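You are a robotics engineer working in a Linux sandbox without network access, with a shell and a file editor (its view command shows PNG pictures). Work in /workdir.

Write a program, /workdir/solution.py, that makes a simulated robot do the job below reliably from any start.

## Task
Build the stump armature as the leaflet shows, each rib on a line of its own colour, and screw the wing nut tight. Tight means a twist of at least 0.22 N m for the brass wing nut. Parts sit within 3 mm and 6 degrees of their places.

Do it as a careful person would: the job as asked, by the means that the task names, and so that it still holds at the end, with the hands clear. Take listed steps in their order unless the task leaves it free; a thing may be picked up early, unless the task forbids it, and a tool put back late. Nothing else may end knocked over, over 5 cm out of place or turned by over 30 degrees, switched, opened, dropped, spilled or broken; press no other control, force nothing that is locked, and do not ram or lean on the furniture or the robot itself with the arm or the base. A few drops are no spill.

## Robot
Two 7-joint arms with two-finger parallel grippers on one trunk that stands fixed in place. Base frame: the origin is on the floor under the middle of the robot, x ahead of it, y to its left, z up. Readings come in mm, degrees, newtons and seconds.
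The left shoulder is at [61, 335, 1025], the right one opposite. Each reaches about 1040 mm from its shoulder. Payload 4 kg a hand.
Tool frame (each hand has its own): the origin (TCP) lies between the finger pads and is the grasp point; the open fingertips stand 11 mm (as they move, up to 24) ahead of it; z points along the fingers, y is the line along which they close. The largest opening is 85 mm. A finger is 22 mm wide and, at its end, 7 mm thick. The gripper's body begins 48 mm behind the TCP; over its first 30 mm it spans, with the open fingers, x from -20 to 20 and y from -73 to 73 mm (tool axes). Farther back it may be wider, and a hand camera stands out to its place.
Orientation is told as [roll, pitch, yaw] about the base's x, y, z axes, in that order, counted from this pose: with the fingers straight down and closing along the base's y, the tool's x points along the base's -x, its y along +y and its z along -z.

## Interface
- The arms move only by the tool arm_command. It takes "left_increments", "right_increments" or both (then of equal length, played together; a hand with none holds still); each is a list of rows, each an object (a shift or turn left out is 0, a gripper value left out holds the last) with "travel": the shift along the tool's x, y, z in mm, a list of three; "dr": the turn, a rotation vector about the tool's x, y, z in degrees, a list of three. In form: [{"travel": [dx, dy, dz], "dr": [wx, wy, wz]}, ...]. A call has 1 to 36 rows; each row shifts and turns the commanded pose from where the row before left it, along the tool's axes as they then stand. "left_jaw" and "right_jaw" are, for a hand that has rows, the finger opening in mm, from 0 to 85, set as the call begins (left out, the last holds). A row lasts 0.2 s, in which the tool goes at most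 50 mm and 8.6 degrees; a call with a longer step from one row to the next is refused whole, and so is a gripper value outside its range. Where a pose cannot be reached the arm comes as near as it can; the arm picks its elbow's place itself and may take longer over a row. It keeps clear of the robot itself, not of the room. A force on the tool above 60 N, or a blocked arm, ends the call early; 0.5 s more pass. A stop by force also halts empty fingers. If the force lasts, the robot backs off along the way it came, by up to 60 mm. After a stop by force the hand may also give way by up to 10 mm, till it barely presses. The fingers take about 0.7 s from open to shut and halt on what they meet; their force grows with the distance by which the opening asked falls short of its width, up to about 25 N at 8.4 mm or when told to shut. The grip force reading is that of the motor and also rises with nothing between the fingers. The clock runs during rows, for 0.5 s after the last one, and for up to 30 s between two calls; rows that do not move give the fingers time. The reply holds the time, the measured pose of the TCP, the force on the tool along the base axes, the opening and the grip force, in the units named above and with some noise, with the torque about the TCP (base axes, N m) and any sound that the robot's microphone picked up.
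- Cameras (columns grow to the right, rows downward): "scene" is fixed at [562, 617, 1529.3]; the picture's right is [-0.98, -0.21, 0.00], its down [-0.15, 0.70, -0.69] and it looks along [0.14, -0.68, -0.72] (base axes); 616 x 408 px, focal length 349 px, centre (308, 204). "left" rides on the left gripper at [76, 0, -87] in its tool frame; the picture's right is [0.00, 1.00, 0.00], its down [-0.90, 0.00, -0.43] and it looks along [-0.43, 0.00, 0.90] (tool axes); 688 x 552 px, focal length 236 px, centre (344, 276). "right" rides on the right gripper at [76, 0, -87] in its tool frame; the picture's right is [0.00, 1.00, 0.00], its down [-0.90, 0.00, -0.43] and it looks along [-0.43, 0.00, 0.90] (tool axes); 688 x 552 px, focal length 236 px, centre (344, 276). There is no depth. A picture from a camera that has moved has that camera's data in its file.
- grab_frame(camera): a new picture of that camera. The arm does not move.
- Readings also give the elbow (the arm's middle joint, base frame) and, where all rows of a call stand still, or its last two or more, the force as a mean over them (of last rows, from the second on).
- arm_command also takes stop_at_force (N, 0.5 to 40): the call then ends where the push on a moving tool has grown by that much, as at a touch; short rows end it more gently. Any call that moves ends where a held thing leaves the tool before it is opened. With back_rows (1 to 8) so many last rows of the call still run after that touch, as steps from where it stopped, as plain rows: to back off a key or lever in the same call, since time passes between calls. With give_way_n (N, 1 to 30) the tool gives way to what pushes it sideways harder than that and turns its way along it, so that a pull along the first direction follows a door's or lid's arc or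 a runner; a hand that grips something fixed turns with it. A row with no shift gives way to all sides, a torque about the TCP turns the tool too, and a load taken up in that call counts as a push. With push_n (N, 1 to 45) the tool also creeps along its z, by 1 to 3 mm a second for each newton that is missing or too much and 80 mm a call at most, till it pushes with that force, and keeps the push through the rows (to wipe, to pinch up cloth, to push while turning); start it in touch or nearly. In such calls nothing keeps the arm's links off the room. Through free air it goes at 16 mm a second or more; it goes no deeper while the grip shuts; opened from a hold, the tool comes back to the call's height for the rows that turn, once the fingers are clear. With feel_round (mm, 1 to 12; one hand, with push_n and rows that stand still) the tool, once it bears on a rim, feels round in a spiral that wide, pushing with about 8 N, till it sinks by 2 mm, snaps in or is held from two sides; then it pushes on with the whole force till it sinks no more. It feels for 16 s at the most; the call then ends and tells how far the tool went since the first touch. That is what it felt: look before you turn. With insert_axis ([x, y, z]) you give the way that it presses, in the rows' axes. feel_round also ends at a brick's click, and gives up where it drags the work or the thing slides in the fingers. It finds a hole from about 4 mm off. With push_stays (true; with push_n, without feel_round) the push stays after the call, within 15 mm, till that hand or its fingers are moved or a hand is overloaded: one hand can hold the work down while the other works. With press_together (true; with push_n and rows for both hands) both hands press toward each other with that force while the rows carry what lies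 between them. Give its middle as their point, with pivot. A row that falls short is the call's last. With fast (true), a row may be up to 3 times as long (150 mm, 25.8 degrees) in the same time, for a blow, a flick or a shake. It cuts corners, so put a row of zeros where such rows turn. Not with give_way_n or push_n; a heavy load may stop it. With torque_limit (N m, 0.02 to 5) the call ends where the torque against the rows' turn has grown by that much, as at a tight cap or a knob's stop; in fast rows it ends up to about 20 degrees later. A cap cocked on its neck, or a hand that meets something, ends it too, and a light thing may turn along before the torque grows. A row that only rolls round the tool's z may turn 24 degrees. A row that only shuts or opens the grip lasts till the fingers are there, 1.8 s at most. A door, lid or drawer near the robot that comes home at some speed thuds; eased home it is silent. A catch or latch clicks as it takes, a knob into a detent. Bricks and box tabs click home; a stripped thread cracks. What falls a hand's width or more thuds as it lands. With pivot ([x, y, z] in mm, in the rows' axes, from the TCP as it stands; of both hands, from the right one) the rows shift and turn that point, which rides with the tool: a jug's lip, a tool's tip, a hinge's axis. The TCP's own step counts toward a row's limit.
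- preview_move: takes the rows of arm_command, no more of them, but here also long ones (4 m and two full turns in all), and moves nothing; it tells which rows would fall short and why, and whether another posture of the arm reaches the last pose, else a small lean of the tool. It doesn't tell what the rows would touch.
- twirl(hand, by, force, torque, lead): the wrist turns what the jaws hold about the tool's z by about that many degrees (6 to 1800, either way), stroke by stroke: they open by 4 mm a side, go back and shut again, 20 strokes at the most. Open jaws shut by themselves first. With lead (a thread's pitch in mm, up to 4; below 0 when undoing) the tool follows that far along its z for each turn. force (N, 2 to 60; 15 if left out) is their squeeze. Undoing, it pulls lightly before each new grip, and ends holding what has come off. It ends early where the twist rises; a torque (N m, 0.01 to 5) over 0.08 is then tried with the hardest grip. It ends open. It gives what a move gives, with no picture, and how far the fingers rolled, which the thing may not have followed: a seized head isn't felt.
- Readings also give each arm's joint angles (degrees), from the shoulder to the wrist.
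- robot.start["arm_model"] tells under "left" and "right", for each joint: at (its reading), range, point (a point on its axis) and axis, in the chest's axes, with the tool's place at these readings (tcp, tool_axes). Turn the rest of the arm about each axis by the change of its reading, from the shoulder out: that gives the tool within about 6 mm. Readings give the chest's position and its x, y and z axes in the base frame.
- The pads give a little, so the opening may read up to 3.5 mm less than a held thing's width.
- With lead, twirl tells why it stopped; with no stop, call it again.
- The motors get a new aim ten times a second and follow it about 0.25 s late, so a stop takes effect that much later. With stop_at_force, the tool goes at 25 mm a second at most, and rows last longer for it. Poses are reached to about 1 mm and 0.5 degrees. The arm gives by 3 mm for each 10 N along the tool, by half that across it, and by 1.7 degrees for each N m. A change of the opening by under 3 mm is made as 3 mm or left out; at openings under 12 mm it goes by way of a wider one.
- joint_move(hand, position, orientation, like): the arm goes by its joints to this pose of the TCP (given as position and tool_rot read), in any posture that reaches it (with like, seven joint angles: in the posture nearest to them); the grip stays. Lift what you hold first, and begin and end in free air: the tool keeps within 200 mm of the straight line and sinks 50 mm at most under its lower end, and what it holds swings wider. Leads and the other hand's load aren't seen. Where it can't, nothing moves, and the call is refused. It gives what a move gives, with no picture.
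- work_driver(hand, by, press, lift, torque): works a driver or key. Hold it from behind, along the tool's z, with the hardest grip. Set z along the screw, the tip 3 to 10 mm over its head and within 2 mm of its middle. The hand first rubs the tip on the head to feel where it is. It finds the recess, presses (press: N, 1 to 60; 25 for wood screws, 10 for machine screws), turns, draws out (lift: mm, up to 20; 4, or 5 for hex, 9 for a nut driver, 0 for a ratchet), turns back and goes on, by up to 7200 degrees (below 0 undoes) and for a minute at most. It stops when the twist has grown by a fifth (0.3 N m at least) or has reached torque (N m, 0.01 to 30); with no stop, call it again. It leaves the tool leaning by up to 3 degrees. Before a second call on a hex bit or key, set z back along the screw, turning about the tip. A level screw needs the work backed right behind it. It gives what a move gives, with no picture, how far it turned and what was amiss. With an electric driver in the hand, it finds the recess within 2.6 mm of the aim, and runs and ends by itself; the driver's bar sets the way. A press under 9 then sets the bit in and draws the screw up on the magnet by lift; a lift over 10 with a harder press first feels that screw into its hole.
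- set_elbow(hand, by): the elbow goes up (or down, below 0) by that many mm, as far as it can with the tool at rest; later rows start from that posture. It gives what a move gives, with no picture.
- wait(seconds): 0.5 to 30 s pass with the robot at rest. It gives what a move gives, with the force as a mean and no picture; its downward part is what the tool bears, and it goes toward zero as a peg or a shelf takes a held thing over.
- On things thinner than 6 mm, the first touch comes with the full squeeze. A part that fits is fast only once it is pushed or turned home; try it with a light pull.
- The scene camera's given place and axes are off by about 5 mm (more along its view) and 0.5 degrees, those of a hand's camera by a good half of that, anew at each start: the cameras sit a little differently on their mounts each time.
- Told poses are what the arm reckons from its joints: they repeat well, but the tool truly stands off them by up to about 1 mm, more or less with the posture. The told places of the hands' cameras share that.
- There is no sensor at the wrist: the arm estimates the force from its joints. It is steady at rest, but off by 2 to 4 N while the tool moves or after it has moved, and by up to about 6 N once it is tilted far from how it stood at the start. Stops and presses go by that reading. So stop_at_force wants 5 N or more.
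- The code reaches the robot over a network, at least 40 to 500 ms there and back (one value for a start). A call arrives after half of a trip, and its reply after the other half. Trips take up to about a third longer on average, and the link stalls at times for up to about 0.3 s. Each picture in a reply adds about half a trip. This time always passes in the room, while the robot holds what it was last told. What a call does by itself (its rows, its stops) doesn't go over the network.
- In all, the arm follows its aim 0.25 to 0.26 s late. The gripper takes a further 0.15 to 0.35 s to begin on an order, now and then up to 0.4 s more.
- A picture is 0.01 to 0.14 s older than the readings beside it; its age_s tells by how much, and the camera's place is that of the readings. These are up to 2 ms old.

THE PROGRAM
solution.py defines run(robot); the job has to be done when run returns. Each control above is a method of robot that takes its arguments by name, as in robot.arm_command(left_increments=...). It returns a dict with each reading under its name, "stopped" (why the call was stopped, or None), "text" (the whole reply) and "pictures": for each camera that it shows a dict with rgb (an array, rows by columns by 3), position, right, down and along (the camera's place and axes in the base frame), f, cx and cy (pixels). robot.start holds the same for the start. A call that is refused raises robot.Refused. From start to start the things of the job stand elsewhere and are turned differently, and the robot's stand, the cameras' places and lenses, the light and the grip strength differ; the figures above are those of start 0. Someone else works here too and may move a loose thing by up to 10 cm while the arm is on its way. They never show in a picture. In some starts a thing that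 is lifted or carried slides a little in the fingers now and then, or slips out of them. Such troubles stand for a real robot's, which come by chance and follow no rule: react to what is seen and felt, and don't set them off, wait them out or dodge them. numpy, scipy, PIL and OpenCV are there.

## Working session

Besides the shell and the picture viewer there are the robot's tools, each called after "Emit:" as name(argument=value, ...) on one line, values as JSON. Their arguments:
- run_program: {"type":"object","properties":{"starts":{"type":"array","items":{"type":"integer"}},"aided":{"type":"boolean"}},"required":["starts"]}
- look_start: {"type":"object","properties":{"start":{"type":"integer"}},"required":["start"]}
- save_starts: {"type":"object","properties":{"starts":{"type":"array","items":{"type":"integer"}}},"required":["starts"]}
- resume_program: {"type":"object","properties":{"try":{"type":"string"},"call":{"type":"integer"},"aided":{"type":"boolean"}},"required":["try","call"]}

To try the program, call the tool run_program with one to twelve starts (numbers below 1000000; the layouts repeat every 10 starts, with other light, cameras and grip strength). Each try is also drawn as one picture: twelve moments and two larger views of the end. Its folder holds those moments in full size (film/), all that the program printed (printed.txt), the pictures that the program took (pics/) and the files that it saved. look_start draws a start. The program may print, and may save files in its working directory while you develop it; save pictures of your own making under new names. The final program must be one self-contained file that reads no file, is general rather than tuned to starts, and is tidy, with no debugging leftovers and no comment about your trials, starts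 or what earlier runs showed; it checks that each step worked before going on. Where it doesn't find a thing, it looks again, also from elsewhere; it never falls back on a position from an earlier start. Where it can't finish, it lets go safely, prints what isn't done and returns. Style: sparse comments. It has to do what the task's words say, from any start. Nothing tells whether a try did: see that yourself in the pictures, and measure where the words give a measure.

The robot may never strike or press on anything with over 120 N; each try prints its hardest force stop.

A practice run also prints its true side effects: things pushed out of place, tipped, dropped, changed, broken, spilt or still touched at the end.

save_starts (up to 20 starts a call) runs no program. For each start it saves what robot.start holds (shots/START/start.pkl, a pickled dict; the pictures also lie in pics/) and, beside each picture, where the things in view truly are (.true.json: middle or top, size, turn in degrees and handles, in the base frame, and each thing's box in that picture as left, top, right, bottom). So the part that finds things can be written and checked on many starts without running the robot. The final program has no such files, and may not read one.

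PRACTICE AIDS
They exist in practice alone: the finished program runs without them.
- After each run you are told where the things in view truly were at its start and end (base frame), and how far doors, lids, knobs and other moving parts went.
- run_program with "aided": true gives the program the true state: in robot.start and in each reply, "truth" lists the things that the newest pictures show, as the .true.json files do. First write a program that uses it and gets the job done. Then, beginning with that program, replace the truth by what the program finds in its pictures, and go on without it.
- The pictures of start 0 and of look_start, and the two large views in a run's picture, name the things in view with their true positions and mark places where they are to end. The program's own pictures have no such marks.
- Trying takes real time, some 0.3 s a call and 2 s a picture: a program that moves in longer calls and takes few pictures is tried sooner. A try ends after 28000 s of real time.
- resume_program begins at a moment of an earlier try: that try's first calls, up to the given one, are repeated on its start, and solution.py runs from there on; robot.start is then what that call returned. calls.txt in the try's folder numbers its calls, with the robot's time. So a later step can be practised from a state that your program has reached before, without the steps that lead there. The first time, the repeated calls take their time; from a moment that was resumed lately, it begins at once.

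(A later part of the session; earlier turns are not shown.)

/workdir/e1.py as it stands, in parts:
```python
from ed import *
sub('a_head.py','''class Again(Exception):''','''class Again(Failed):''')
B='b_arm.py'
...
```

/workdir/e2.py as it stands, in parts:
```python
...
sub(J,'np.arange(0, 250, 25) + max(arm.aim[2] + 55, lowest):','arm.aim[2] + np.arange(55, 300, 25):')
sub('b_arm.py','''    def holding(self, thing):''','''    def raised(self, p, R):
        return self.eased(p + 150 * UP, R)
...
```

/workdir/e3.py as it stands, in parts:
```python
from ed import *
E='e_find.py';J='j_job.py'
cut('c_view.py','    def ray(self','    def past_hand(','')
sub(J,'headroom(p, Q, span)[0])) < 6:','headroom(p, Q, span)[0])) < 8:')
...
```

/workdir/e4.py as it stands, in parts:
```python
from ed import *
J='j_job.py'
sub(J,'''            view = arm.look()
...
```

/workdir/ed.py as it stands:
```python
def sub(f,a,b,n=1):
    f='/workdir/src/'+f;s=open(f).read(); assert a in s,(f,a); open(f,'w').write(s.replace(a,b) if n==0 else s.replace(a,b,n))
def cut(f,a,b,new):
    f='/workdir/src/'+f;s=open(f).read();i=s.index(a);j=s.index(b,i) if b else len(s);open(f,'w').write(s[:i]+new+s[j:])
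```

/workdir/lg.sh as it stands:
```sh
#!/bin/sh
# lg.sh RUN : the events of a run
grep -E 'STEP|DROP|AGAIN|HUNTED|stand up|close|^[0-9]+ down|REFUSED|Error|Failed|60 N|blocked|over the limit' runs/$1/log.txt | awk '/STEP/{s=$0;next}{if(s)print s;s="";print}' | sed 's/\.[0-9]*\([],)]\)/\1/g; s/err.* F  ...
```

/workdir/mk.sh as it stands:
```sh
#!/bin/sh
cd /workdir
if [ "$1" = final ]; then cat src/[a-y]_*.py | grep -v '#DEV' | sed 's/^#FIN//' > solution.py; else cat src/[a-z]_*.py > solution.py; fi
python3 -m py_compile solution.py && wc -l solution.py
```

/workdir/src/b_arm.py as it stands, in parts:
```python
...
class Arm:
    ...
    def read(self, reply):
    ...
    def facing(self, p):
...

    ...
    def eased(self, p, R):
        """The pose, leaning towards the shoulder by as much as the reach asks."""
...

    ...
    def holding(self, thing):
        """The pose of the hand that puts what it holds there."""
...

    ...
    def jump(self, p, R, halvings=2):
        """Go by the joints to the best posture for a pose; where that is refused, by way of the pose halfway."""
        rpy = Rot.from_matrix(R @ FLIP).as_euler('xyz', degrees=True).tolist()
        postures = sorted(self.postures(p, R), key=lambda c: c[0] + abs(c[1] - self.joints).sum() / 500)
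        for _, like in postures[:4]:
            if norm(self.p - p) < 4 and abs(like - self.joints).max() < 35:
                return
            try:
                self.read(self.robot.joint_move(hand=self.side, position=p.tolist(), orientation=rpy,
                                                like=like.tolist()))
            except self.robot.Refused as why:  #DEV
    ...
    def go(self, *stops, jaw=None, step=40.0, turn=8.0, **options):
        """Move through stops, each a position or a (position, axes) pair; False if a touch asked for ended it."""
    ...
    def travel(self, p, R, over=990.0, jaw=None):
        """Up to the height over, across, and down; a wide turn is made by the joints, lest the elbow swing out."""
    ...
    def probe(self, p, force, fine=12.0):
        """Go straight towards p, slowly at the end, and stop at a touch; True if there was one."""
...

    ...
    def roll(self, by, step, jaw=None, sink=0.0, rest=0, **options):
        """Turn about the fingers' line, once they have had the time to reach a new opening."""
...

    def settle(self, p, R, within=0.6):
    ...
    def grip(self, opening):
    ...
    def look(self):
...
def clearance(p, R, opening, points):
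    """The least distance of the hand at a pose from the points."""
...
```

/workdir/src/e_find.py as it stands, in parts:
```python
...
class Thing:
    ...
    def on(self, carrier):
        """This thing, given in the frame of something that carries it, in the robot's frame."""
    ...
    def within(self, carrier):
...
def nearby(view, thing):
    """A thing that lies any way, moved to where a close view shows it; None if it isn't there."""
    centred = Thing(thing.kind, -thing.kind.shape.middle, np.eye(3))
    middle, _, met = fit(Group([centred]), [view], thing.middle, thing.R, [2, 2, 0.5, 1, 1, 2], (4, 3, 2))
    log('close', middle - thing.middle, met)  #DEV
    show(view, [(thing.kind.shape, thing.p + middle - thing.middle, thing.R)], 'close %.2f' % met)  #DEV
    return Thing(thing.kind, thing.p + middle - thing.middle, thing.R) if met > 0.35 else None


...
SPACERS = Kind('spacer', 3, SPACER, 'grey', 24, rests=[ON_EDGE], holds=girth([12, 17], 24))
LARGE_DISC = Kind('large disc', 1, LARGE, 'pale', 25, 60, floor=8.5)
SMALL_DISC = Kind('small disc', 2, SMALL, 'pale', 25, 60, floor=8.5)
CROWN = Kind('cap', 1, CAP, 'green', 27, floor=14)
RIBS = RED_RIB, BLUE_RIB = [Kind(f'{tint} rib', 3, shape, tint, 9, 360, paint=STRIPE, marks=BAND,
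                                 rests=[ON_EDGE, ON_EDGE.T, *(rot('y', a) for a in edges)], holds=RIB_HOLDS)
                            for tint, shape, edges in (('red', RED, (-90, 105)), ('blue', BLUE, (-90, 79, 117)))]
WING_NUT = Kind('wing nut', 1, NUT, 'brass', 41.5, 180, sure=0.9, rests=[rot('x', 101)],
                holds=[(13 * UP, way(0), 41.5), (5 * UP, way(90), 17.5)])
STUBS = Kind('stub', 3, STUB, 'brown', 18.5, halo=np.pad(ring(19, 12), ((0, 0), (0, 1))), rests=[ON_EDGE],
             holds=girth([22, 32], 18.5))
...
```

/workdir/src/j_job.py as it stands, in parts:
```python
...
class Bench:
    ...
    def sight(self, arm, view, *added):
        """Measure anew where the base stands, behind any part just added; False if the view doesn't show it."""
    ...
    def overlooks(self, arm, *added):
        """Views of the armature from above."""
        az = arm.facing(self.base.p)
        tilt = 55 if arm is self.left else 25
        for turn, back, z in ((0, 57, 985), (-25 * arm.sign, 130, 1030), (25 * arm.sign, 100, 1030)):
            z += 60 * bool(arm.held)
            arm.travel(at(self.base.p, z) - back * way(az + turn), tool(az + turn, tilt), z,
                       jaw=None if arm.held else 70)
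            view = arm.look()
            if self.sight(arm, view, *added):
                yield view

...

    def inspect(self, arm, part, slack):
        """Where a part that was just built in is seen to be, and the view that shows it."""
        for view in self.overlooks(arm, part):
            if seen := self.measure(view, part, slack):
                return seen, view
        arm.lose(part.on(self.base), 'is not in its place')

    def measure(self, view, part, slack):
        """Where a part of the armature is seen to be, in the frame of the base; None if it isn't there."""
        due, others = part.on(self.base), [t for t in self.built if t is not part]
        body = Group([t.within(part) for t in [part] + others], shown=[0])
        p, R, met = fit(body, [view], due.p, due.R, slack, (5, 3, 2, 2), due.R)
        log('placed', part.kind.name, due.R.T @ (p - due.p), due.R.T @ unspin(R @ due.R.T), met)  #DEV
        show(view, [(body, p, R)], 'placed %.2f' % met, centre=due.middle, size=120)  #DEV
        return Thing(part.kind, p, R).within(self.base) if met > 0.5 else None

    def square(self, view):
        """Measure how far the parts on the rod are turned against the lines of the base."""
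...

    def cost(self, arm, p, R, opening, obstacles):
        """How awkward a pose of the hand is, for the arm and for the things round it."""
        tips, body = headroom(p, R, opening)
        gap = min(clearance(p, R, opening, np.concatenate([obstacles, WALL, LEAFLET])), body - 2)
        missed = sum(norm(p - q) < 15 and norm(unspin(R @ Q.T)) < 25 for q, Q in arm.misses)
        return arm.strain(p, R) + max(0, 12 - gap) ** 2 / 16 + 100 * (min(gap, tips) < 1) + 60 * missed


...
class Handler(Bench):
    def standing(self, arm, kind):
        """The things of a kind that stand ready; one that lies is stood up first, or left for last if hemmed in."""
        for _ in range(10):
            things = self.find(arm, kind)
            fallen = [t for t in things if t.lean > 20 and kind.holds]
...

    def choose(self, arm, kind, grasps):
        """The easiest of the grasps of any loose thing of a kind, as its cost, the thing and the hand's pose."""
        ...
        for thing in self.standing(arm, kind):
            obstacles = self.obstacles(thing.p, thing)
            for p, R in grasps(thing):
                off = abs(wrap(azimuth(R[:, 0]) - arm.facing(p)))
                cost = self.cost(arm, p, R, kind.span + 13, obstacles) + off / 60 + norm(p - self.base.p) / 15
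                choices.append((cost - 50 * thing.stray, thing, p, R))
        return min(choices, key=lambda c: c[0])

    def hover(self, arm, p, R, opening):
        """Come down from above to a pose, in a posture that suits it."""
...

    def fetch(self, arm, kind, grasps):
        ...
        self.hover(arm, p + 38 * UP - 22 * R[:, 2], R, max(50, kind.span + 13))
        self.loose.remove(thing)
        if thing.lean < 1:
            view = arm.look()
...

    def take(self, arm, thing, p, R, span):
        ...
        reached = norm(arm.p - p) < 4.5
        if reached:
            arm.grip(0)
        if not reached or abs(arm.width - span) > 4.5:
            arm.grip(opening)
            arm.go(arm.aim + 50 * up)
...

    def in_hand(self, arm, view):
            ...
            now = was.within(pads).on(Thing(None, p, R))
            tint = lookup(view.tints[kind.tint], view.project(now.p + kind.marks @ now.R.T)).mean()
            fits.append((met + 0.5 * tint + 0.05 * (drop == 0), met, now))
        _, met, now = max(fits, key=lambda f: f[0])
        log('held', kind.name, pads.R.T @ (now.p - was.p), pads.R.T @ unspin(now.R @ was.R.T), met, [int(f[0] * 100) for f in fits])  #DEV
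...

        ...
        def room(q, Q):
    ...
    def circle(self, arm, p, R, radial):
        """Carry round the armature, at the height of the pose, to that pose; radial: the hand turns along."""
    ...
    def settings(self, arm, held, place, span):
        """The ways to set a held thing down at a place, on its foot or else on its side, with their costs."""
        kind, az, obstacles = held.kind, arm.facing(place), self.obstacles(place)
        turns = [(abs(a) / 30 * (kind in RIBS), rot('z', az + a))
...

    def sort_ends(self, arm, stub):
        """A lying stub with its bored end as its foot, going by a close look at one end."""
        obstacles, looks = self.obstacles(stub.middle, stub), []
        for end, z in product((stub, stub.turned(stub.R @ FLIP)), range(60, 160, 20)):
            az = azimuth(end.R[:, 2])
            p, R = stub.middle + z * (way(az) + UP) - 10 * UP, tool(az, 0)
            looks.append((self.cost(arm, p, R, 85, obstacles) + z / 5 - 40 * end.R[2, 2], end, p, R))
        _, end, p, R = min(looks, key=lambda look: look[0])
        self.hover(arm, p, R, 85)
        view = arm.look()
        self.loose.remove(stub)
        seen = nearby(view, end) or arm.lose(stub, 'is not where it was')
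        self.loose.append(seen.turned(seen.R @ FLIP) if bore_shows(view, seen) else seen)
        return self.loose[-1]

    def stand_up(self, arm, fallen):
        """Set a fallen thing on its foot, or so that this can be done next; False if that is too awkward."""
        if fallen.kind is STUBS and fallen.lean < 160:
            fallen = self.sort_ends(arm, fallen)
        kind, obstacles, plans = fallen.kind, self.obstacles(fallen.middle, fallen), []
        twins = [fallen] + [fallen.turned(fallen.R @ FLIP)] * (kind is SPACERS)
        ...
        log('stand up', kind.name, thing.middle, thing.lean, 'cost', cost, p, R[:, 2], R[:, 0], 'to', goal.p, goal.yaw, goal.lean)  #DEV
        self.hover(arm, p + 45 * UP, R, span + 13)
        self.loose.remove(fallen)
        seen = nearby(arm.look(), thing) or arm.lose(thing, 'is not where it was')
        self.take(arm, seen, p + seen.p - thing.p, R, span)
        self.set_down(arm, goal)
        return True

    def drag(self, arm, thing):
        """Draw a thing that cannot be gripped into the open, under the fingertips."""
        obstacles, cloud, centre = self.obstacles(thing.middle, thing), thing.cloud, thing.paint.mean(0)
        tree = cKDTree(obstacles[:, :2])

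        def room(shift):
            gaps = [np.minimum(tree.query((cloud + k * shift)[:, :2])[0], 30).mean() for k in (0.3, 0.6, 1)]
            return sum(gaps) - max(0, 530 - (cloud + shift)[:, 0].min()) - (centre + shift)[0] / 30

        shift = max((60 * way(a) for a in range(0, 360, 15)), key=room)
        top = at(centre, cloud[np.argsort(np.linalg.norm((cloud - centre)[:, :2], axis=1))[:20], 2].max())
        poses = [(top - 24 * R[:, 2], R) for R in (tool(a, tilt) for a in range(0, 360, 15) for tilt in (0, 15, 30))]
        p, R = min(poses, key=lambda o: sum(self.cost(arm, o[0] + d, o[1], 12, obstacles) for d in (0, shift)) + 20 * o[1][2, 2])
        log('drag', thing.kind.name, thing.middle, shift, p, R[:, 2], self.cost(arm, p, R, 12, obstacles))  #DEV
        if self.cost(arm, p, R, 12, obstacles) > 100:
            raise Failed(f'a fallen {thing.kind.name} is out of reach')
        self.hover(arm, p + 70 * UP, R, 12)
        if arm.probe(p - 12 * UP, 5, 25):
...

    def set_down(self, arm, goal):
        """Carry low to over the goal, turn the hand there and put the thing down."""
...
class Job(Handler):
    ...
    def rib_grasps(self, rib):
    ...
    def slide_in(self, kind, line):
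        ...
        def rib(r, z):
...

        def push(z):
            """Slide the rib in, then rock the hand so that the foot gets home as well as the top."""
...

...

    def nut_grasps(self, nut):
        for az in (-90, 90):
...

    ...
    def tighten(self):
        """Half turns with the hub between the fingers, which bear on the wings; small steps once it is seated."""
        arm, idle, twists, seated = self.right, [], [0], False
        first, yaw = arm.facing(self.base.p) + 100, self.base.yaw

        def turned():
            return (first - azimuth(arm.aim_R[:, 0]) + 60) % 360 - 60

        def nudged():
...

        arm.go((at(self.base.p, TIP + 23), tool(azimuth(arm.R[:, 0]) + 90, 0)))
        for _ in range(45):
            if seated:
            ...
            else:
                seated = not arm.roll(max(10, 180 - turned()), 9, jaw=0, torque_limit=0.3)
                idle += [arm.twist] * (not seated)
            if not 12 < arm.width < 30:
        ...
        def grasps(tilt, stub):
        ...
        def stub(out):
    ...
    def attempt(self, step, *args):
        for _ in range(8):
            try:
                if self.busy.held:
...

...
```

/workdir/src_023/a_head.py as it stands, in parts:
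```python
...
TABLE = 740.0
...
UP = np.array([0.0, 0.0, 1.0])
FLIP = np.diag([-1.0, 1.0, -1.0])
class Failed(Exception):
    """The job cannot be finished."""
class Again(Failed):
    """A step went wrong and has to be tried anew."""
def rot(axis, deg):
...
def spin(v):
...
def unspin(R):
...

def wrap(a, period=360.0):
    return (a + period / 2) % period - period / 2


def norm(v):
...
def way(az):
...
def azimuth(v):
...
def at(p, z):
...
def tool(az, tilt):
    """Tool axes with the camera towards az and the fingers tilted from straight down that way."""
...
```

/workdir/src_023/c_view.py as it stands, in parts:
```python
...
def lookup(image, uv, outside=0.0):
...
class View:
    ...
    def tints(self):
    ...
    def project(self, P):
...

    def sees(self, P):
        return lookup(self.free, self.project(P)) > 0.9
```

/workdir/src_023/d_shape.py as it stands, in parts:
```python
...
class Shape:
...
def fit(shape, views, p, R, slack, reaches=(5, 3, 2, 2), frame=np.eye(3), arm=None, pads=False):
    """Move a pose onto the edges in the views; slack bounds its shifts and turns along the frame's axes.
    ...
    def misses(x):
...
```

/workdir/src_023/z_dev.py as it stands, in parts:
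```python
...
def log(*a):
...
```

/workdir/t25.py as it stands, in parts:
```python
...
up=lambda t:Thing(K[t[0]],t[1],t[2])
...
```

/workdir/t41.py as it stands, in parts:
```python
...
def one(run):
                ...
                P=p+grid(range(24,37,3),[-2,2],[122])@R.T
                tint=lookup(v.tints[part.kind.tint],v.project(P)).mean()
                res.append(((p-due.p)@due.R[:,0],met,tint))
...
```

```bash
cd /workdir; python3 - <<'E'
from ed import *
sub('c_view.py','''    def sees(self, P):
        return lookup(self.free, self.project(P)) > 0.9
''','''    def sees(self, P):
        return lookup(self.free, self.project(P)) > 0.9

    def tinted(self, kind, p, R):
        """The share of a thing's marks that fall on its tint."""
        return float(lookup(self.tints[kind.tint], self.project(p + kind.marks @ R.T)).mean())
''')
sub('j_job.py','''            tint = lookup(view.tints[kind.tint], view.project(now.p + kind.marks @ now.R.T)).mean()
            fits.append((met + 0.5 * tint + 0.05 * (drop == 0), met, now))
''','''            fits.append((met + 0.5 * view.tinted(kind, now.p, now.R) + 0.05 * (drop == 0), met, now))
''')
E
sed -i 's/tint=lookup(v.tints\[part.kind.tint\],v.project(P)).mean()/tint=v.tinted(part.kind,p,R)/' t41.py; python3 t41.py $(ls runs | grep -E '^02[235]'); grep -n 'STEP 16' runs/025_start79/log.txt runs/025_start78/log.txt; awk '/STEP 16/{f=1} /STEP 17/{f=0} f' runs/025_start79/log.txt | grep -E 'twist|play' | sed 's/.*F \[/F [/; s/\[[-0-9, ]*\] / /' | cut -c1-120 | head -50
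```

```text
129
022_start50 t314 red rib first -0.9 0.89 1.00 best -0.9 0.89 1.00 next 2.8 0.75 0.91 margin 0.19
022_start50 t345 red rib first 0.2 0.94 0.98 best 0.2 0.94 0.98 next 6.7 0.85 0.72 margin 0.22
022_start53 t374 red rib first -0.8 0.71 1.00 best -0.8 0.71 1.00 next 5.5 0.60 0.82 margin 0.20
022_start55 t485 blue rib first -0.3 0.77 0.97 best -0.3 0.77 0.97 next 6.9 0.64 0.75 margin 0.23
022_start56 t503 blue rib first -0.9 0.72 0.96 best -0.9 0.72 0.96 next 8.1 0.64 0.66 margin 0.23
022_start57 t470 blue rib first 2.2 0.78 1.00 best 3.4 0.81 1.00 next 14.1 0.56 0.37 margin 0.56
022_start58 t534 blue rib first -1.7 0.72 0.97 best -1.7 0.72 0.97 next 6.9 0.63 0.67 margin 0.24
022_start59 t404 red rib first 0.7 0.94 0.97 best 0.7 0.94 0.97 next 7.7 0.84 0.74 margin 0.22
022_start59 t466 blue rib first 0.3 0.85 1.00 best 0.3 0.85 1.00 next 5.1 0.67 0.95 margin 0.20
022_start59 t501 blue rib first -0.4 0.87 1.00 best -0.4 0.87 1.00 next 6.9 0.79 0.75 margin 0.21
022_start59 t527 blue rib first -1.5 0.79 0.97 best -1.5 0.79 0.97 next 7.3 0.70 0.69 margin 0.23
023_start69 t407 red rib first 0.5 0.90 1.00 best 0.5 0.90 1.00 next 3.7 0.76 0.89 margin 0.20
025_start70 t536 red rib first 1.9 0.79 0.96 best 1.9 0.79 0.96 next 7.9 0.73 0.74 margin 0.18
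025_start70 t959 blue rib first -0.0 0.88 1.00 best -0.0 0.88 1.00 next 5.1 0.79 0.89 margin 0.15
025_start71 t569 red rib first 0.4 0.94 0.97 best 0.4 0.94 0.97 next 7.3 0.84 0.71 margin 0.23
025_start71 t854 blue rib first 0.8 0.76 0.99 best 0.8 0.76 0.99 next 3.9 0.63 1.00 margin 0.13
025_start71 t1290 blue rib first -1.6 0.75 0.97 best -1.6 0.75 0.97 next 7.3 0.69 0.69 margin 0.21
025_start72 t473 red rib first 1.0 0.61 0.00 best 17.1 0.92 0.99 next 25.8 0.83 0.58 margin 0.29
025_start72 t1085 blue rib first -0.3 0.68 0.00 best 14.8 0.80 0.97 next 20.7 0.61 0.74 margin 0.31
025_start72 t1102 blue rib first -1.1 0.67 0.14 best 8.9 0.80 0.98 next 22.2 0.54 0.40 margin 0.55
025_start74 t446 red rib first -1.0 0.83 1.00 best -1.0 0.83 1.00 next 2.9 0.74 0.89 margin 0.14
025_start74 t869 blue rib first -0.1 0.86 1.00 best -0.1 0.86 1.00 next 4.4 0.78 0.97 margin 0.10
025_start78 t346 red rib first 1.8 0.86 0.96 best 1.8 0.86 0.96 next 5.5 0.61 1.00 margin 0.22
025_start79 t890 blue rib first 2.5 0.80 0.99 best 3.8 0.80 1.00 next 14.4 0.66 0.42 margin 0.43
025_start79 t912 blue rib first 0.4 0.79 0.99 best 0.4 0.79 0.99 next 5.2 0.66 0.95 margin 0.16
025_start79 t1165 blue rib first -0.9 0.80 0.98 best -0.9 0.80 0.98 next 3.0 0.75 1.00 margin 0.04
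runs/025_start79/log.txt:685:1330 STEP 16
runs/025_start78/log.txt:569:852 STEP 16
F [0.6, 0.6, 1.4] T -0.18 w 56.2    
F [2.2, 1.2, 0.5] T -0.29 w 18.1  {'torque_limit': 0.3}  
F [-0.7, 1.9, 1.3] T -0.12 w 53.6    
F [1.6, 1.4, 0.7] T -0.06 w 18.1  {'torque_limit': 0.3} stopped in row 15 (right hand): the torque grew by the amount as
F [1.5, 0.1, 1.1] T -0.09 w 18.1    
F [0.8, 0.0, 1.9] T -0.2 w 18.1    
F [2.2, -0.7, 1.9] T -0.13 w 18.1    
F [3.1, -0.5, 1.8] T -0.08 w 18.1    
1356 twist 0.16 -0.29 -0.02
F [3.3, 0.5, 2.1] T -0.13 w 18.1    
F [3.6, 1.0, 2.1] T -0.16 w 18.1    
F [3.1, 1.0, 2.2] T 0.01 w 18.1    
F [3.0, 0.9, 2.2] T 0.11 w 18.1    
1365 twist 0.25 -0.29 -0.04
F [2.2, -0.4, 1.1] T -0.08 w 18.1    
F [-0.6, -1.9, 1.5] T -0.11 w 18.1    
F [0.4, -2.4, 1.2] T -0.07 w 18.1    
F [0.1, -4.2, 1.3] T -0.02 w 18.1    
1373 twist 0.22 -0.29 -0.06
F [0.7, -2.6, 1.5] T -0.04 w 18.1    
F [1.2, -2.9, 2.8] T 0.19 w 18.1    
F [2.5, -3.2, 1.7] T 0.09 w 17.8    
F [2.2, -3.2, 1.4] T -0.01 w 17.8    
1382 twist 0.35 -0.29 -0.02
F [1.4, -4.0, 1.8] T -0.05 w 17.8    
F [0.4, -4.7, 0.9] T 0.15 w 17.8    
F [1.1, -3.7, 1.7] T -0.2 w 17.8    
F [-1.5, -4.9, 1.3] T -0.42 w 17.8    
1390 twist 0.16 -0.29 -0.07
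F [-1.0, -4.6, 1.6] T -0.04 w 17.8    
F [-1.6, -3.6, 1.4] T -0.3 w 17.8    
F [0.1, -3.3, 1.0] T -0.16 w 17.8    
F [1.8, -3.8, 1.0] T -0.04 w 17.8    
1398 twist 0.15 -0.29 -0.04
F [2.2, -3.3, 0.4] T -0.01 w 17.8    
F [3.6, -3.9, 1.8] T -0.13 w 17.8    
F [1.7, -3.2, 1.6] T -0.06 w 17.8    
F [2.2, -2.6, 1.3] T -0.01 w 17.8    
1406 twist 0.24 -0.29 0.0
F [0.8, -3.1, 0.8] T -0.05 w 17.8    
F [0.4, -2.5, 0.0] T -0.15 w 17.8    
F [0.3, -3.1, 0.2] T -0.11 w 17.8    
F [0.3, -4.1, 1.4] T 0.0 w 17.8    
1414 twist 0.21 -0.29 -0.02
F [-0.9, -4.3, 1.2] T 0.08 w 17.8    
F [-1.2, -3.1, 1.5] T -0.11 w 17.8    
F [-1.9, -4.2, 2.1] T -0.06 w 17.8    
F [-3.5, -4.7, 1.0] T -0.04 w 17.8    
1423 twist 0.26 -0.29 -0.0
F [-3.5, -4.1, 0.7] T -0.06 w 17.8    
```

```bash
cd /workdir; ./lg.sh 025_start72 200 | tail -22; grep -n 'over the limit\|60 N' runs/025_start72/log.txt | cut -c1-60
```

```text
1712 close [0, 0, -0] 0.88
1726 stand up stub [519, -683, 748] 90.66 cost 59.01 [519, -683, 765] [0, 0, -1] [0, -0, 0] to [565, -580, 749] 156.03 90.0
1730 close [-1, -0, -0] 0.79
1748 down [0, 0, -0]
1756 close [0, -0, 0] 0.79
1765 stand up stub [575, -560, 749] 90.0 cost 4.44 [583, -543, 766] [-0, -0, -0] [-0, -0, 0] to [615, -380, 740] 9.95 0.0
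1778 close [-0, 1, -0] 0.9
1802 down [0, -1, 0]
1888 STEP 19
1957 AGAIN a stub did not go onto its pin
1970 down [0, 0, -3]
2048 AGAIN a stub did not go onto its pin
2060 down [0, 0, 0]
2137 AGAIN the stub is not in its place
2145 HUNTED stub [771, -181, 761] 44.67 truth [(773, -181, 762)]
2168 AGAIN the arm met something on its way
2172 AGAIN the arm met something on its way
2175 AGAIN the arm met something on its way
2178 AGAIN the arm met something on its way
2182 AGAIN the arm met something on its way
    raise Failed('a step kept going wrong')
<run_path>.Failed: a step kept going wrong
```

```bash
cd /workdir; for s in 70 73 74; do echo == $s; ./lg.sh 025_start$s 150 | sed -n '/STEP 15/,$p' | head -30; grep 'fetch wing' runs/025_start$s/log.txt | cut -c1-100; done
```

```text
== 70
1031 STEP 15
1059 AGAIN the wing nut was not gripped
1075 HUNTED wing nut [546, -371, 751] 0.0 truth []
1104 AGAIN the wing nut was not gripped
1119 HUNTED wing nut [546, -371, 751] 0.0 truth []
1146 AGAIN the wing nut was not gripped
1160 HUNTED wing nut [546, -371, 751] 0.0 truth []
1190 AGAIN the wing nut was not gripped
1204 HUNTED wing nut [546, -371, 751] 0.0 truth []
1232 AGAIN the wing nut was not gripped
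1246 HUNTED wing nut [546, -371, 751] 0.0 truth []
1275 AGAIN the wing nut was not gripped
1289 HUNTED wing nut [546, -371, 751] 0.0 truth []
1315 AGAIN the wing nut was not gripped
1330 HUNTED wing nut [546, -371, 751] 0.0 truth []
1360 AGAIN the wing nut was not gripped
    raise Failed('a step kept going wrong')
<run_path>.Failed: a step kept going wrong
1043 fetch wing nut [546.6, -371.2, 740.0] 72.87 23.56
1075 fetch wing nut [546.4, -371.3, 740.0] -106.54 -25.81
1119 fetch wing nut [546.7, -371.2, 740.0] 73.9 34.03
1160 fetch wing nut [546.3, -371.3, 740.0] -106.88 34.0
1204 fetch wing nut [546.7, -371.3, 740.0] 73.51 93.82
1246 fetch wing nut [546.4, -371.3, 740.0] -106.78 94.07
1289 fetch wing nut [546.6, -371.3, 740.0] 73.9 153.98
1330 fetch wing nut [546.4, -371.2, 740.0] -106.79 154.09
== 73
625 STEP 15
658 DROP wing nut 11 [636, -261, 948]
660 AGAIN the wing nut slipped out
688 HUNTED wing nut [656, -225, 751] 178.81 truth []
723 HUNTED wing nut [704, -250, 746] 90.38 truth []
751 HUNTED wing nut [742, -211, 746] 90.67 truth []
782 HUNTED wing nut [698, -238, 747] 91.38 truth []
813 HUNTED wing nut [712, -223, 751] 0.0 truth []
835 AGAIN the wing nut was not gripped
858 HUNTED wing nut [712, -224, 751] 0.0 truth []
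880 AGAIN the wing nut was not gripped
896 HUNTED wing nut [712, -224, 751] 0.0 truth []
920 AGAIN the wing nut was not gripped
927 HUNTED wing nut [712, -224, 751] 0.0 truth []
1307 STEP 19
1322 DROP stub 6 [641, -315, 856]
1323 AGAIN the stub slipped out
1329 HUNTED stub [638, -286, 748] 87.5 truth [(637, -287, 749)]
1353 close [0, -0, -0] 1.0
1363 stand up stub [638, -286, 748] 92.5 cost 59.06 [638, -287, 765] [0, 0, -1] [0, -1, 0] to [579, -418, 749] -11.95 90.0
1375 close [0, -0, -0] 0.92
1393 AGAIN the stub slipped out
1432 HUNTED stub [637, -400, 748] 89.23 truth [(637, -402, 749)]
1439 close [-0, 0, -0] 0.01
1439 AGAIN the stub is not where it was
1474 HUNTED stub [615, -465, 749] 88.3 truth [(614, -467, 749)]
1481 close [-0, 0, -0] 0.94
1486 stand up stub [614, -465, 749] 91.7 cost 4.15 [611, -470, 766] [0, 0, -0] [-0, -0, -0] to [575, -340, 740] 179.0 0.0
1497 close [1, -0, -0] 0.77
1504 REFUSED [574, -357, 918] [-24, 33, -5, 94, -33, 54, -75] [-30, 55, -0, 73, -50, 92, 137] it found no way there; nothing moved
636 fetch wing nut [628.8, -464.4, 740.0] 73.22 25.69
813 fetch wing nut [712.5, -223.7, 740.0] 9.88 68.65
858 fetch wing nut [712.5, -224.5, 740.0] -169.45 73.77
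896 fetch wing nut [712.3, -224.5, 740.0] 10.91 128.71
927 fetch wing nut [712.3, -224.3, 740.0] -168.7 133.7
== 74
941 STEP 15
967 DROP wing nut 11 [692, -274, 832]
970 AGAIN the wing nut slipped out
996 HUNTED wing nut [681, -280, 751] 0.0 truth []
1012 AGAIN the wing nut was not gripped
1037 HUNTED wing nut [681, -280, 751] 0.0 truth []
1054 AGAIN the wing nut was not gripped
1079 HUNTED wing nut [681, -280, 751] 0.0 truth []
1095 AGAIN the wing nut was not gripped
1119 HUNTED wing nut [681, -280, 751] 0.0 truth []
1138 AGAIN the wing nut was not gripped
1162 HUNTED wing nut [681, -280, 751] 0.0 truth []
1179 AGAIN the wing nut was not gripped
1201 HUNTED wing nut [681, -280, 751] 0.0 truth []
1220 AGAIN the wing nut was not gripped
1245 HUNTED wing nut [681, -280, 751] 0.0 truth []
1263 AGAIN the wing nut was not gripped
    raise Failed('a step kept going wrong')
<run_path>.Failed: a step kept going wrong
953 fetch wing nut [546.6, -356.7, 740.0] 40.25 19.65
996 fetch wing nut [681.5, -280.8, 740.0] -64.89 71.31
1037 fetch wing nut [681.8, -280.9, 740.0] 115.33 72.01
1079 fetch wing nut [681.6, -280.9, 740.0] -64.64 131.32
1119 fetch wing nut [681.9, -280.6, 740.0] 115.44 131.99
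1162 fetch wing nut [681.8, -280.8, 740.0] -64.62 191.31
1201 fetch wing nut [681.7, -280.8, 740.0] 115.58 192.0
1245 fetch wing nut [681.7, -280.8, 740.0] -64.48 251.31
```

```bash
cd /workdir; rm -rf src_025; cp -r src src_025; python3 - <<'E'
from ed import *
J='j_job.py'
# ribs
sub(J,'''    def inspect(self, arm, part, slack):
        """Where a part that was just built in is seen to be, and the view that shows it."""
        for view in self.overlooks(arm, part):
            if seen := self.measure(view, part, slack):''','''    def inspect(self, arm, part, slack, outs=(0,)):
        """Where a part that was just built in is seen to be, and the view that shows it."""
        for view in self.overlooks(arm, part):
            if seen := self.measure(view, part, slack, outs):''')
sub(J,'''    def measure(self, view, part, slack):
        """Where a part of the armature is seen to be, in the frame of the base; None if it isn't there."""
''','''    def measure(self, view, part, slack, outs=(0,)):
        """Where a part is seen to be, in the frame of the base, or None; outs: how far out of place it may stand."""
''')
sub(J,'''        p, R, met = fit(body, [view], due.p, due.R, slack, (5, 3, 2, 2), due.R)
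''','''        fits = [fit(body, [view], due.p + out * due.R[:, 0], due.R, slack, (5, 3, 2, 2), due.R) for out in outs]
        p, R, met = max(fits, key=lambda f: f[2] + 0.5 * view.tinted(part.kind, *f[:2]) - norm(f[0] - due.p) / 300)
''')
cut(J,'''        def push(z):''','''    def nut_grasps''','''        def lower():
            """Let the rib down till it stands on something; it then seems to be this high over the deck."""
            deep = arm.held.on(arm).p[2] - self.base.p[2] + 12
            if not arm.probe(arm.aim - deep * UP, 6, deep):
                raise Again('a rib did not meet the base')
            return arm.held.on(arm).p[2] - self.base.p[2]

        def push(z):
            """Slide the rib in, then rock the hand so that the foot gets home as well as the top."""
            arm.probe(arm.holding(rib(21, z))[0], 7, 16)
            now = arm.held.on(arm).within(self.base).p
            log('deck', z, 'in', now @ rot('z', slot))  #DEV
            if now @ way(slot) > 28:
                return False
            pads, turn = arm.aim + 12 * arm.aim_R[:, 2], spin(4 * arm.held.on(arm).R[:, 1])
            arm.go((pads + turn @ (arm.aim - pads), turn @ arm.aim_R), turn=1.5)
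            return True

        self.fetch(arm, kind, self.rib_grasps)
        self.circle(arm, *arm.holding(rib(62, 46)), radial=True)
        for lift in (0.6, 1.3, 0.1, 0.6):
            self.sight(arm, arm.look())
            arm.go(arm.holding(rib(60, 42)))
            z = lower() + lift
            arm.settle(*arm.holding(rib(56, z)))
            if push(z):
                break
            if z > 6:  # It has slid in the fingers and hangs askew: stand it in the slots, to be gripped anew.
                arm.go(arm.aim + 2 * way(self.base.yaw + slot) + UP)
                lower()
                break
            arm.go(arm.holding(rib(62, z)), arm.holding(rib(62, 46)))
        else:
            raise Again('a rib did not go into its slots')
        for tries in range(4, -1, -1):
            arm.grip(22)
            arm.go(arm.aim + 50 * UP)
            aimed = self.base
            seen, view = self.inspect(arm, rib(24, 0).within(aimed), [8, 3, 0, 1, 3, 3], range(0, 57, 7))
            self.square(view)
            if norm(seen.p) < 25.6 and abs(self.skew) < 1.6 or norm(seen.p) < 27 and tries < 2:
                return self.built.append(Thing(kind, 24 * way(line + self.skew), rot('z', line + self.skew)))
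            if not tries:
                raise Failed('a rib would not go home')
            self.base = aimed
            thing = rib(max(24, norm(seen.p) - 1), 0)
            p, R = next(self.rib_grasps(thing))
            arm.travel(p + 45 * UP, R, 975, jaw=22)
            self.take(arm, thing, p, R, kind.span)
            slot -= self.skew
            arm.go(arm.holding(rib(norm(thing.within(aimed).p), 0.3)))
            push(0.3)

''')
# tighten
cut(J,'''        arm, idle, twists, seated = self.right''','''        def turned():''','''        arm, twists, seated = self.right, [0], False
        first, yaw = arm.facing(self.base.p) + 100, self.base.yaw

''')
cut(J,'''        for _ in range(45):''','''            else:
                seated = not arm.roll''','''        arm.roll(3, 3, jaw=0)
        idle = [nudged() for _ in range(8)]
        for _ in range(70):
            if seated:
                twists.append(np.mean([nudged() for _ in range(4)]) - np.mean(idle))
                self.sight(arm, arm.look())
                log('twist', twists[-1], np.mean(idle), wrap(self.base.yaw - yaw))  #DEV
                twist, dragged = max(np.mean(twists[-2:]), twists[-1] - 0.15), wrap(yaw - self.base.yaw)
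                if twist > (0.25 if dragged > 4 else 0.33) or dragged > 15:
                    break
                seated = twists[-1] > 0.1
''')
# obstacles with what lies under them
sub(J,'''    def cost(self, arm, p, R, opening, obstacles):''','''    def barriers(self, near, but=None):
        """The obstacles for a hand that comes down from above, which cannot get under them either."""
        cloud = self.obstacles(near, but)
        under = np.concatenate([(cloud - z * UP)[cloud[:, 2] > TABLE + z] for z in range(15, 180, 15)])
        return np.concatenate([cloud, under[np.unique(under // [6, 6, 15], axis=0, return_index=True)[1]]])

    def cost(self, arm, p, R, opening, obstacles):''')
sub(J,'''        """How awkward a pose of the hand is, for the arm and for the things round it."""''','''        """How awkward a pose of the hand is, for the arm and for the things round it; from 100 on it won't do."""''')
sub(J,'''        missed = sum(norm(p - q) < 15 and norm(unspin(R @ Q.T)) < 25 for q, Q in arm.misses)
''','''        missed = sum(norm(p - q + 20 * (R - Q)[:, 2]) < 12 and abs(R[:, 1] @ Q[:, 1]) > 0.9 for q, Q in arm.misses)
''')
sub(J,'''            obstacles = self.obstacles(thing.p, thing)
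            for p, R in grasps(thing):
                off = abs(wrap(azimuth(R[:, 0]) - arm.facing(p)))
                cost = self.cost(arm, p, R, kind.span + 13, obstacles) + off / 60 + norm(p - self.base.p) / 15
                choices.append((cost - 50 * thing.stray, thing, p, R))
''','''            barriers = self.barriers(thing.p, thing)
            for p, R in grasps(thing):
                off = abs(wrap(azimuth(R[:, 0]) - arm.facing(p)))
                cost = self.cost(arm, p, R, kind.span + 13, barriers) + off / 60 + norm(p - self.base.p) / 15
                choices.append((cost - 50 * thing.stray, thing, p, R))
''')
cut(J,'''    def hover(self''','''        self.loose.remove(thing)
        if thing.lean < 1:''','''    def hover(self, arm, p, R, opening, short):
        """Come down from above to just short of a pose, in a posture that suits it."""
        stop = p + short
        above = arm.eased(at(stop, max(stop[2], 915 if arm is self.left else 975)), R)
        arm.travel(*above, 985, jaw=opening)
        if norm(at(stop - self.base.p, 0)) > 190:
            arm.jump(*above)
        elif norm(arm.p - above[0]) > 6 or norm(unspin(arm.R @ above[1].T)) > 5:
            arm.go(above := arm.eased(at(stop, 1050), R))
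            arm.jump(*above)
        if not arm.go((stop, R), step=20, stop_at_force=12):
            arm.go(above)
            arm.misses.append((p, R))
            raise Again('the hand met something on its way down')

    def fetch(self, arm, kind, grasps):
        """Look closely at a thing of a kind, and take it."""
        _, thing, p, R = self.choose(arm, kind, grasps)
        log('fetch', kind.name, thing.p, azimuth(R[:, 0]), _)  #DEV
        if self.cost(arm, p, R, kind.span + 13, self.barriers(thing.p, thing)) > 100:
            if not self.stand_up(arm, thing):
                self.drag(arm, next(t for t in self.loose if t.kind is kind and norm(t.middle - thing.middle) < 9))
            raise Again(f'the {kind.name} had to be moved into the open')
        self.hover(arm, p, R, max(50, kind.span + 13), 38 * UP - 22 * R[:, 2])
''')
sub(J,'''        if reached:
            arm.grip(0)
''','''        if reached:
            with suppress(Again):
                arm.grip(0)
''')
sub(J,'''        kind, az, obstacles = held.kind, arm.facing(place), self.obstacles(place)''','''        kind, az, obstacles = held.kind, arm.facing(place), self.barriers(place)''')
cut(J,'''    def sort_ends(self''','''        view = arm.look()
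        self.loose.remove(stub)''','''    def sort_ends(self, arm, stub):
        """A lying stub with its bored end as its foot, going by a close look at one end; None if there is no room."""
        obstacles, looks = self.barriers(stub.middle, stub), []
        for end, z in product((stub, stub.turned(stub.R @ FLIP)), range(60, 180, 20)):
            az = azimuth(end.R[:, 2])
            p, R = stub.middle + z * (way(az) + UP) - 10 * UP, tool(az, 0)
            if (cost := self.cost(arm, p, R, 85, obstacles)) < 100:
                looks.append((cost + z / 5 - 40 * end.R[2, 2], end, p, R))
        if not looks:
            return None
        _, end, p, R = min(looks, key=lambda look: look[0])
        self.hover(arm, p, R, 85, 0)
''')
sub(J,'''        if fallen.kind is STUBS and fallen.lean < 160:
            fallen = self.sort_ends(arm, fallen)
        kind, obstacles, plans = fallen.kind, self.obstacles(fallen.middle, fallen), []''','''        if fallen.kind is STUBS and 20 < fallen.lean < 160 and not (fallen := self.sort_ends(arm, fallen)):
            return False
        kind, obstacles, plans = fallen.kind, self.barriers(fallen.middle, fallen), []''')
sub(J,'''        self.hover(arm, p + 45 * UP, R, span + 13)''','''        self.hover(arm, p, R, span + 13, 45 * UP)''')
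sub(J,'''        self.take(arm, seen, p + seen.p - thing.p, R, span)
        self.set_down(arm, goal)
        return True
''','''        self.take(arm, seen, p + seen.p - thing.p, R, span)
        self.unhook(arm)
        self.set_down(arm, goal)
        return True

    def unhook(self, arm):
        """Draw what was just taken out from under anything that overhangs it."""
        obstacles, load = self.obstacles(arm.p), arm.held.on(arm).cloud
        tree = cKDTree(obstacles)

        def snags(shift):
            path = [k * shift + 3 * UP for k in (0.3, 0.6, 1)] + [shift + z * UP for z in range(8, 60, 6)]
            return norm(shift) / 3 + sum(np.sum(tree.query(load + d)[0] < 2.5)
                                         + 50 * (clearance(arm.p + d, arm.R, arm.width, obstacles) < 1) for d in path)

        shift = min([0 * UP] + [r * way(a) for r in (25, 50) for a in range(0, 360, 30)], key=snags)
        log('unhook', shift, snags(0 * UP), snags(shift))  #DEV
        if shift.any():
            arm.go(arm.aim + 3 * UP, arm.aim + 3 * UP + shift, step=8)
''')
sub(J,'''        obstacles, cloud, centre = self.obstacles(thing.middle, thing), thing.cloud''','''        obstacles, cloud, centre = self.barriers(thing.middle, thing), thing.cloud''')
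sub(J,'''        self.hover(arm, p + 70 * UP, R, 12)''','''        self.hover(arm, p, R, 12, 70 * UP)''')
sub(J,'''            raise Failed(f'a fallen {thing.kind.name} is out of reach')''','''            raise Failed(f'a {thing.kind.name} is out of reach')''')
sub(J,'''        for _ in range(8):
            try:''','''        for _ in range(10):
            try:''')
sub('e_find.py','if met > 0.35 else None','if met > 0.5 else None')
sub('a_head.py','''def wrap(a,''','''def roll_pitch_yaw(R):
    yaw = azimuth(R[:, 0])
    M = rot('z', -yaw) @ R
    return [azimuth([M[1, 1], -M[1, 2]]), azimuth([M[0, 0], -M[2, 0]]), yaw]


def wrap(a,''')
sub('b_arm.py','''        rpy = Rot.from_matrix(R @ FLIP).as_euler('xyz', degrees=True).tolist()
''','')
sub('b_arm.py','''                self.read(self.robot.joint_move(hand=self.side, position=p.tolist(), orientation=rpy,
                                                like=like.tolist()))''','''                self.read(self.robot.joint_move(hand=self.side, position=p.tolist(),
                                                orientation=roll_pitch_yaw(R @ FLIP), like=like.tolist()))''')
E
./mk.sh; cat t40.py | head -30; cat fake.py | head -30
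```

```text
1721 solution.py
import sys;sys.argv=['',0]
from t25 import *
import t25
for run,n,c,az in (('62',8,(850,-242),-50),('64',9,(859,-262),-48),('68',8,(818,-306),-55),('68',8,(830,-200),-20),('68',8,(850,-150),0),('68',8,(820,-60),40)):
    t25.S=pickle.load(open(f'runs/023_start{run}/states.pkl','rb'));case(RED_RIB,n)
    R=rot('z',az)@rot('y',105);t=Thing(RED_RIB,at(np.array([*c,0])-R@RED.middle,TABLE-(RED.points@R.T)[:,2].min()),R)
    for k in range(3):
        report(J.right,t,run)
        nh,pl=plan(J.right,t,np.array([595,-500,740.]))
        if not pl or pl[6].lean<1: break
        t=pl[6]
# crude offline stand-in: catches name errors only
import pyflakes.api,sys
```

```bash
cd /workdir; grep -h ' close ' runs/02*/log.txt | awk '{print $NF}' | sort -n | head -24 | tr '\n' ' '; echo; grep -h ' close ' runs/02*/log.txt | wc -l; cat t25.py | head -40
```

```text
0.0 0.0 0.0 0.0 0.01 0.07 0.09 0.16 0.28 0.37 0.38 0.45 0.48 0.54 0.55 0.6 0.7 0.7 0.72 0.72 0.73 0.74 0.75 0.77 
118
from ld import *
import time,sys
class RB:
    class Refused(Exception): pass
    start=pickle.load(open(sorted(glob.glob('shots/*/start.pkl'))[0],'rb'))
K={k.name:k for k in [*globals().values()] if isinstance(k,Kind)}
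up=lambda t:Thing(K[t[0]],t[1],t[2])
S=pickle.load(open('runs/019_start33/states.pkl','rb'))
rng=np.random.default_rng(int(sys.argv[1]))
J=Job(RB)
def plan(arm,thing,place):
    plans=[];H=[(t,*h) for t in [thing]+[thing.turned(thing.R@FLIP)]*(thing.kind is SPACERS) for h in J.holds(arm,t,J.obstacles(t.middle)) if h[0]<100]
    for thing,cost,p,R,span in sorted(H,key=lambda h:h[1]):
      if all(cost<pl[0] for pl in plans):
        for more,goal in J.settings(arm,thing.within(Thing(None,p,R)),place,span):
            Q=goal.R@thing.R.T@R
            plans.append((cost+more,cost,more,p,R,span,goal,Q))
    return len(H),min(plans,key=lambda x:x[0],default=None)
def case(kind,n):
    st=S[n];J.base=up(st['base']);J.slots=[up(t) for t in st['slots']];J.built=[up(t) for t in st['built']];J.loose=[up(t) for t in st['loose']]
    J.loose.remove(next(t for t in J.loose if t.kind is kind))
def report(arm,t,note=''):
    kind=t.kind
    t0=time.time();nh,pl=plan(arm,t,np.array([595,(-500 if kind in RIBS else -560) if arm is J.right else 400,740.]))
    print(kind.name,note,np.round(t.middle),'az',round(azimuth(t.R[:,2])),'holds',nh,pl and ('cost %.0f=%.0f+%.0f span %d z %.2f -> lean %d zQ %.2f camz %.1f %.1f'%(*pl[:3],pl[5],pl[4][2,2],pl[6].lean,pl[7][2,2],pl[4][2,0],pl[7][2,0])),'%.1fs'%(time.time()-t0))
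def rest(kind,R,area):
    while True:
        Q=rot('z',rng.uniform(0,360))@R
        c=np.array([rng.uniform(*area[:2]),rng.uniform(*area[2:]),0])
        t=Thing(kind,at(c-Q@kind.shape.middle,TABLE-(kind.shape.points@Q.T)[:,2].min()),Q)
        d=cKDTree(J.obstacles(t.middle)).query(t.cloud)[0].min()
        if d>4 and norm(at(t.middle-J.base.p,0))>115: return t
if __name__=='__main__':
  case(STUBS,17)
  for i in range(3): report(J.right,rest(STUBS,FLIP,(560,640,-420,-280)),'inv')
  for i in range(3): report(J.right,rest(STUBS,ON_EDGE,(520,720,-480,-230)))
  for kind,n in ((RED_RIB,9),(BLUE_RIB,12)):
    case(kind,n)
    for i in range(4): report(J.right,rest(kind,kind.rests[i%2],(560,760,-400,-200)),'flat')
    for a in (20,35,50,130,145,160): report(J.right,rest(kind,ON_EDGE@rot('z',a-0)if a<90 else ON_EDGE.T@rot('z',180-a),(560,760,-400,-200)),'roll%d'%a)
```

```bash
cd /workdir; grep -A3 -E ' close .* 0\.(37|38|45|48|54|55|6)$' runs/02*/log.txt | cut -c1-135 | grep -E 'close|AGAIN|stand' ; cat > t42.py <<'E'
import sys;sys.argv=['',0]
from t25 import *
import t25
for run in sorted(os.listdir('runs')):
    if not run.startswith('022'): continue
    ST=pickle.load(open(f'runs/{run}/states.pkl','rb'));o=[]
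    for n,kind in ((2,SPACERS),(3,LARGE_DISC),(4,SPACERS),(5,SMALL_DISC),(7,SMALL_DISC),(8,RED_RIB),(9,RED_RIB),(10,RED_RIB),(11,BLUE_RIB),(13,BLUE_RIB),(14,CROWN),(15,WING_NUT)):
        if n not in ST: continue
        st=ST[n];J.base=up(st['base']);J.slots=[up(t) for t in st['slots']];J.built=[up(t) for t in st['built']];J.loose=[up(t) for t in st['loose']]
        arm=J.right if kind in RIBS or kind is WING_NUT else J.left
        J.standing=lambda arm,kind:[t for t in J.loose if t.kind is kind]
        if not J.standing(arm,kind): continue
        g=J.rib_grasps if kind in RIBS else J.nut_grasps if kind is WING_NUT else J.hub_grasps
        t0=time.time();c,t,p,R=J.choose(arm,kind,g);dt=time.time()-t0
        o.append('%.0f/%.0f(%.1fs)'%(J.cost(arm,p,R,kind.span+13,J.barriers(t.p,t)),J.cost(arm,p,R,kind.span+13,J.obstacles(t.p,t)),dt))
    print(run,*o,len(J.barriers(J.base.p)),len(J.obstacles(J.base.p)))
E
sed -i '1a import os' t42.py; python3 t42.py
```

```text
runs/023_start63/log.txt:857 close [-0.1, -0.2, 0.0] 0.45
runs/023_start64/log.txt:236 close [-0.1, -0.8, 0.1] 0.48
runs/023_start67/log.txt:748 close [0.9, 1.0, 0.0] 0.55
runs/025_start71/log.txt:244 close [0.0, -0.1, 0.0] 0.54
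runs/025_start72/log.txt:1524 close [-0.4, 0.2, 0.0] 0.37
runs/025_start72/log.txt:1544 close [-0.1, -0.1, -0.0] 0.38
runs/025_start78/log.txt:1279 close [-1.0, 0.4, 0.0] 0.6
022_start50 0/0(0.1s) 0/0(0.0s) 1/1(0.1s) 0/0(0.0s) 1/1(0.0s) 3/3(0.1s) 2/2(0.0s) 2/2(0.0s) 3/3(0.0s) 0/0(0.0s) 0/0(0.0s) 4/4(0.0s) 12848 8558
022_start51 0/0(0.1s) 0/0(0.0s) 0/0(0.1s) 1/1(0.0s) 1/1(0.0s) 3/3(0.1s) 3/3(0.0s) 2/2(0.0s) 3/3(0.0s) 0/0(0.0s) 0/0(0.0s) 0/0(0.0s) 12761 8500
022_start52 1/1(0.1s) 1/1(0.0s) 1/1(0.1s) 0/0(0.0s) 1/1(0.0s) 3/3(0.1s) 3/3(0.1s) 3/3(0.0s) 3/3(0.0s) 0/0(0.0s) 0/0(0.0s) 1/1(0.0s) 13002 8598
022_start53 1/1(0.1s) 0/0(0.0s) 1/1(0.1s) 0/0(0.0s) 1/1(0.0s) 3/3(0.1s) 2/2(0.0s) 3/3(0.0s) 3/3(0.0s) 0/0(0.0s) 0/0(0.0s) 0/0(0.0s) 12477 8345
022_start54 0/0(0.1s) 0/0(0.0s) 0/0(0.1s) 1/1(0.0s) 0/0(0.0s) 3/3(0.1s) 10743 6998
022_start55 0/0(0.1s) 0/0(0.0s) 0/0(0.1s) 0/0(0.0s) 1/1(0.0s) 3/3(0.1s) 3/3(0.1s) 2/2(0.0s) 3/3(0.0s) 0/0(0.0s) 0/0(0.0s) 0/0(0.0s) 13211 8772
022_start56 0/0(0.1s) 0/0(0.0s) 0/0(0.1s) 0/0(0.0s) 1/1(0.0s) 3/3(0.1s) 3/3(0.0s) 3/3(0.0s) 3/3(0.0s) 0/0(0.0s) 0/0(0.0s) 12867 8709
022_start57 0/0(0.1s) 0/0(0.0s) 1/1(0.1s) 0/0(0.0s) 0/0(0.0s) 3/3(0.1s) 3/3(0.0s) 2/2(0.0s) 3/3(0.0s) 0/0(0.0s) 0/0(0.0s) 0/0(0.0s) 13057 8797
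022_start58 0/0(0.1s) 0/0(0.0s) 0/0(0.1s) 0/0(0.0s) 1/1(0.0s) 2/2(0.1s) 3/3(0.0s) 3/3(0.0s) 3/3(0.0s) 0/0(0.0s) 0/0(0.0s) 4/4(0.0s) 13705 9290
022_start59 1/1(0.1s) 0/0(0.0s) 1/1(0.1s) 0/0(0.0s) 1/1(0.0s) 3/3(0.1s) 3/3(0.0s) 2/2(0.0s) 3/3(0.0s) 0/0(0.0s) 0/0(0.0s) 0/0(0.0s) 12681 8420
```

```bash
cd /workdir; for x in 023_start63:850:900 023_start64:230:275 025_start72:1515:1560; do IFS=: read r a b <<< "$x"; echo $r; ./lg.sh $r 150 | awk -v a=$a -v b=$b '$1>=a && $1<=b'; done
```

```text
023_start63
857 close [-0, -0, 0] 0.45
863 AGAIN the spacer was not gripped
899 HUNTED spacer [990, -226, 791] 57.18 truth [(635, -102, 774)]
023_start64
236 close [-0, -0, 0] 0.48
260 down [1, 0, 25]
025_start72
1524 close [-0, 0, 0] 0.37
1533 stand up stub [574, -559, 749] 90.0 cost 11.01 [572, -565, 767] [0, 0, -0] [-0, -0, -0] to [615, -380, 740] -170.05 0.0
1544 close [-0, -0, -0] 0.38
1549 AGAIN the arm met something on its way
```

```bash
cd /workdir; python3 - <<'E'
from ed import *
sub('e_find.py','if met > 0.5 else None','if met > 0.4 else None')
E
./mk.sh; cat exp3.py >> solution.py; python3 -m pyflakes solution.py | head
```

```text
1721 solution.py
python3.13: No module named pyflakes
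```

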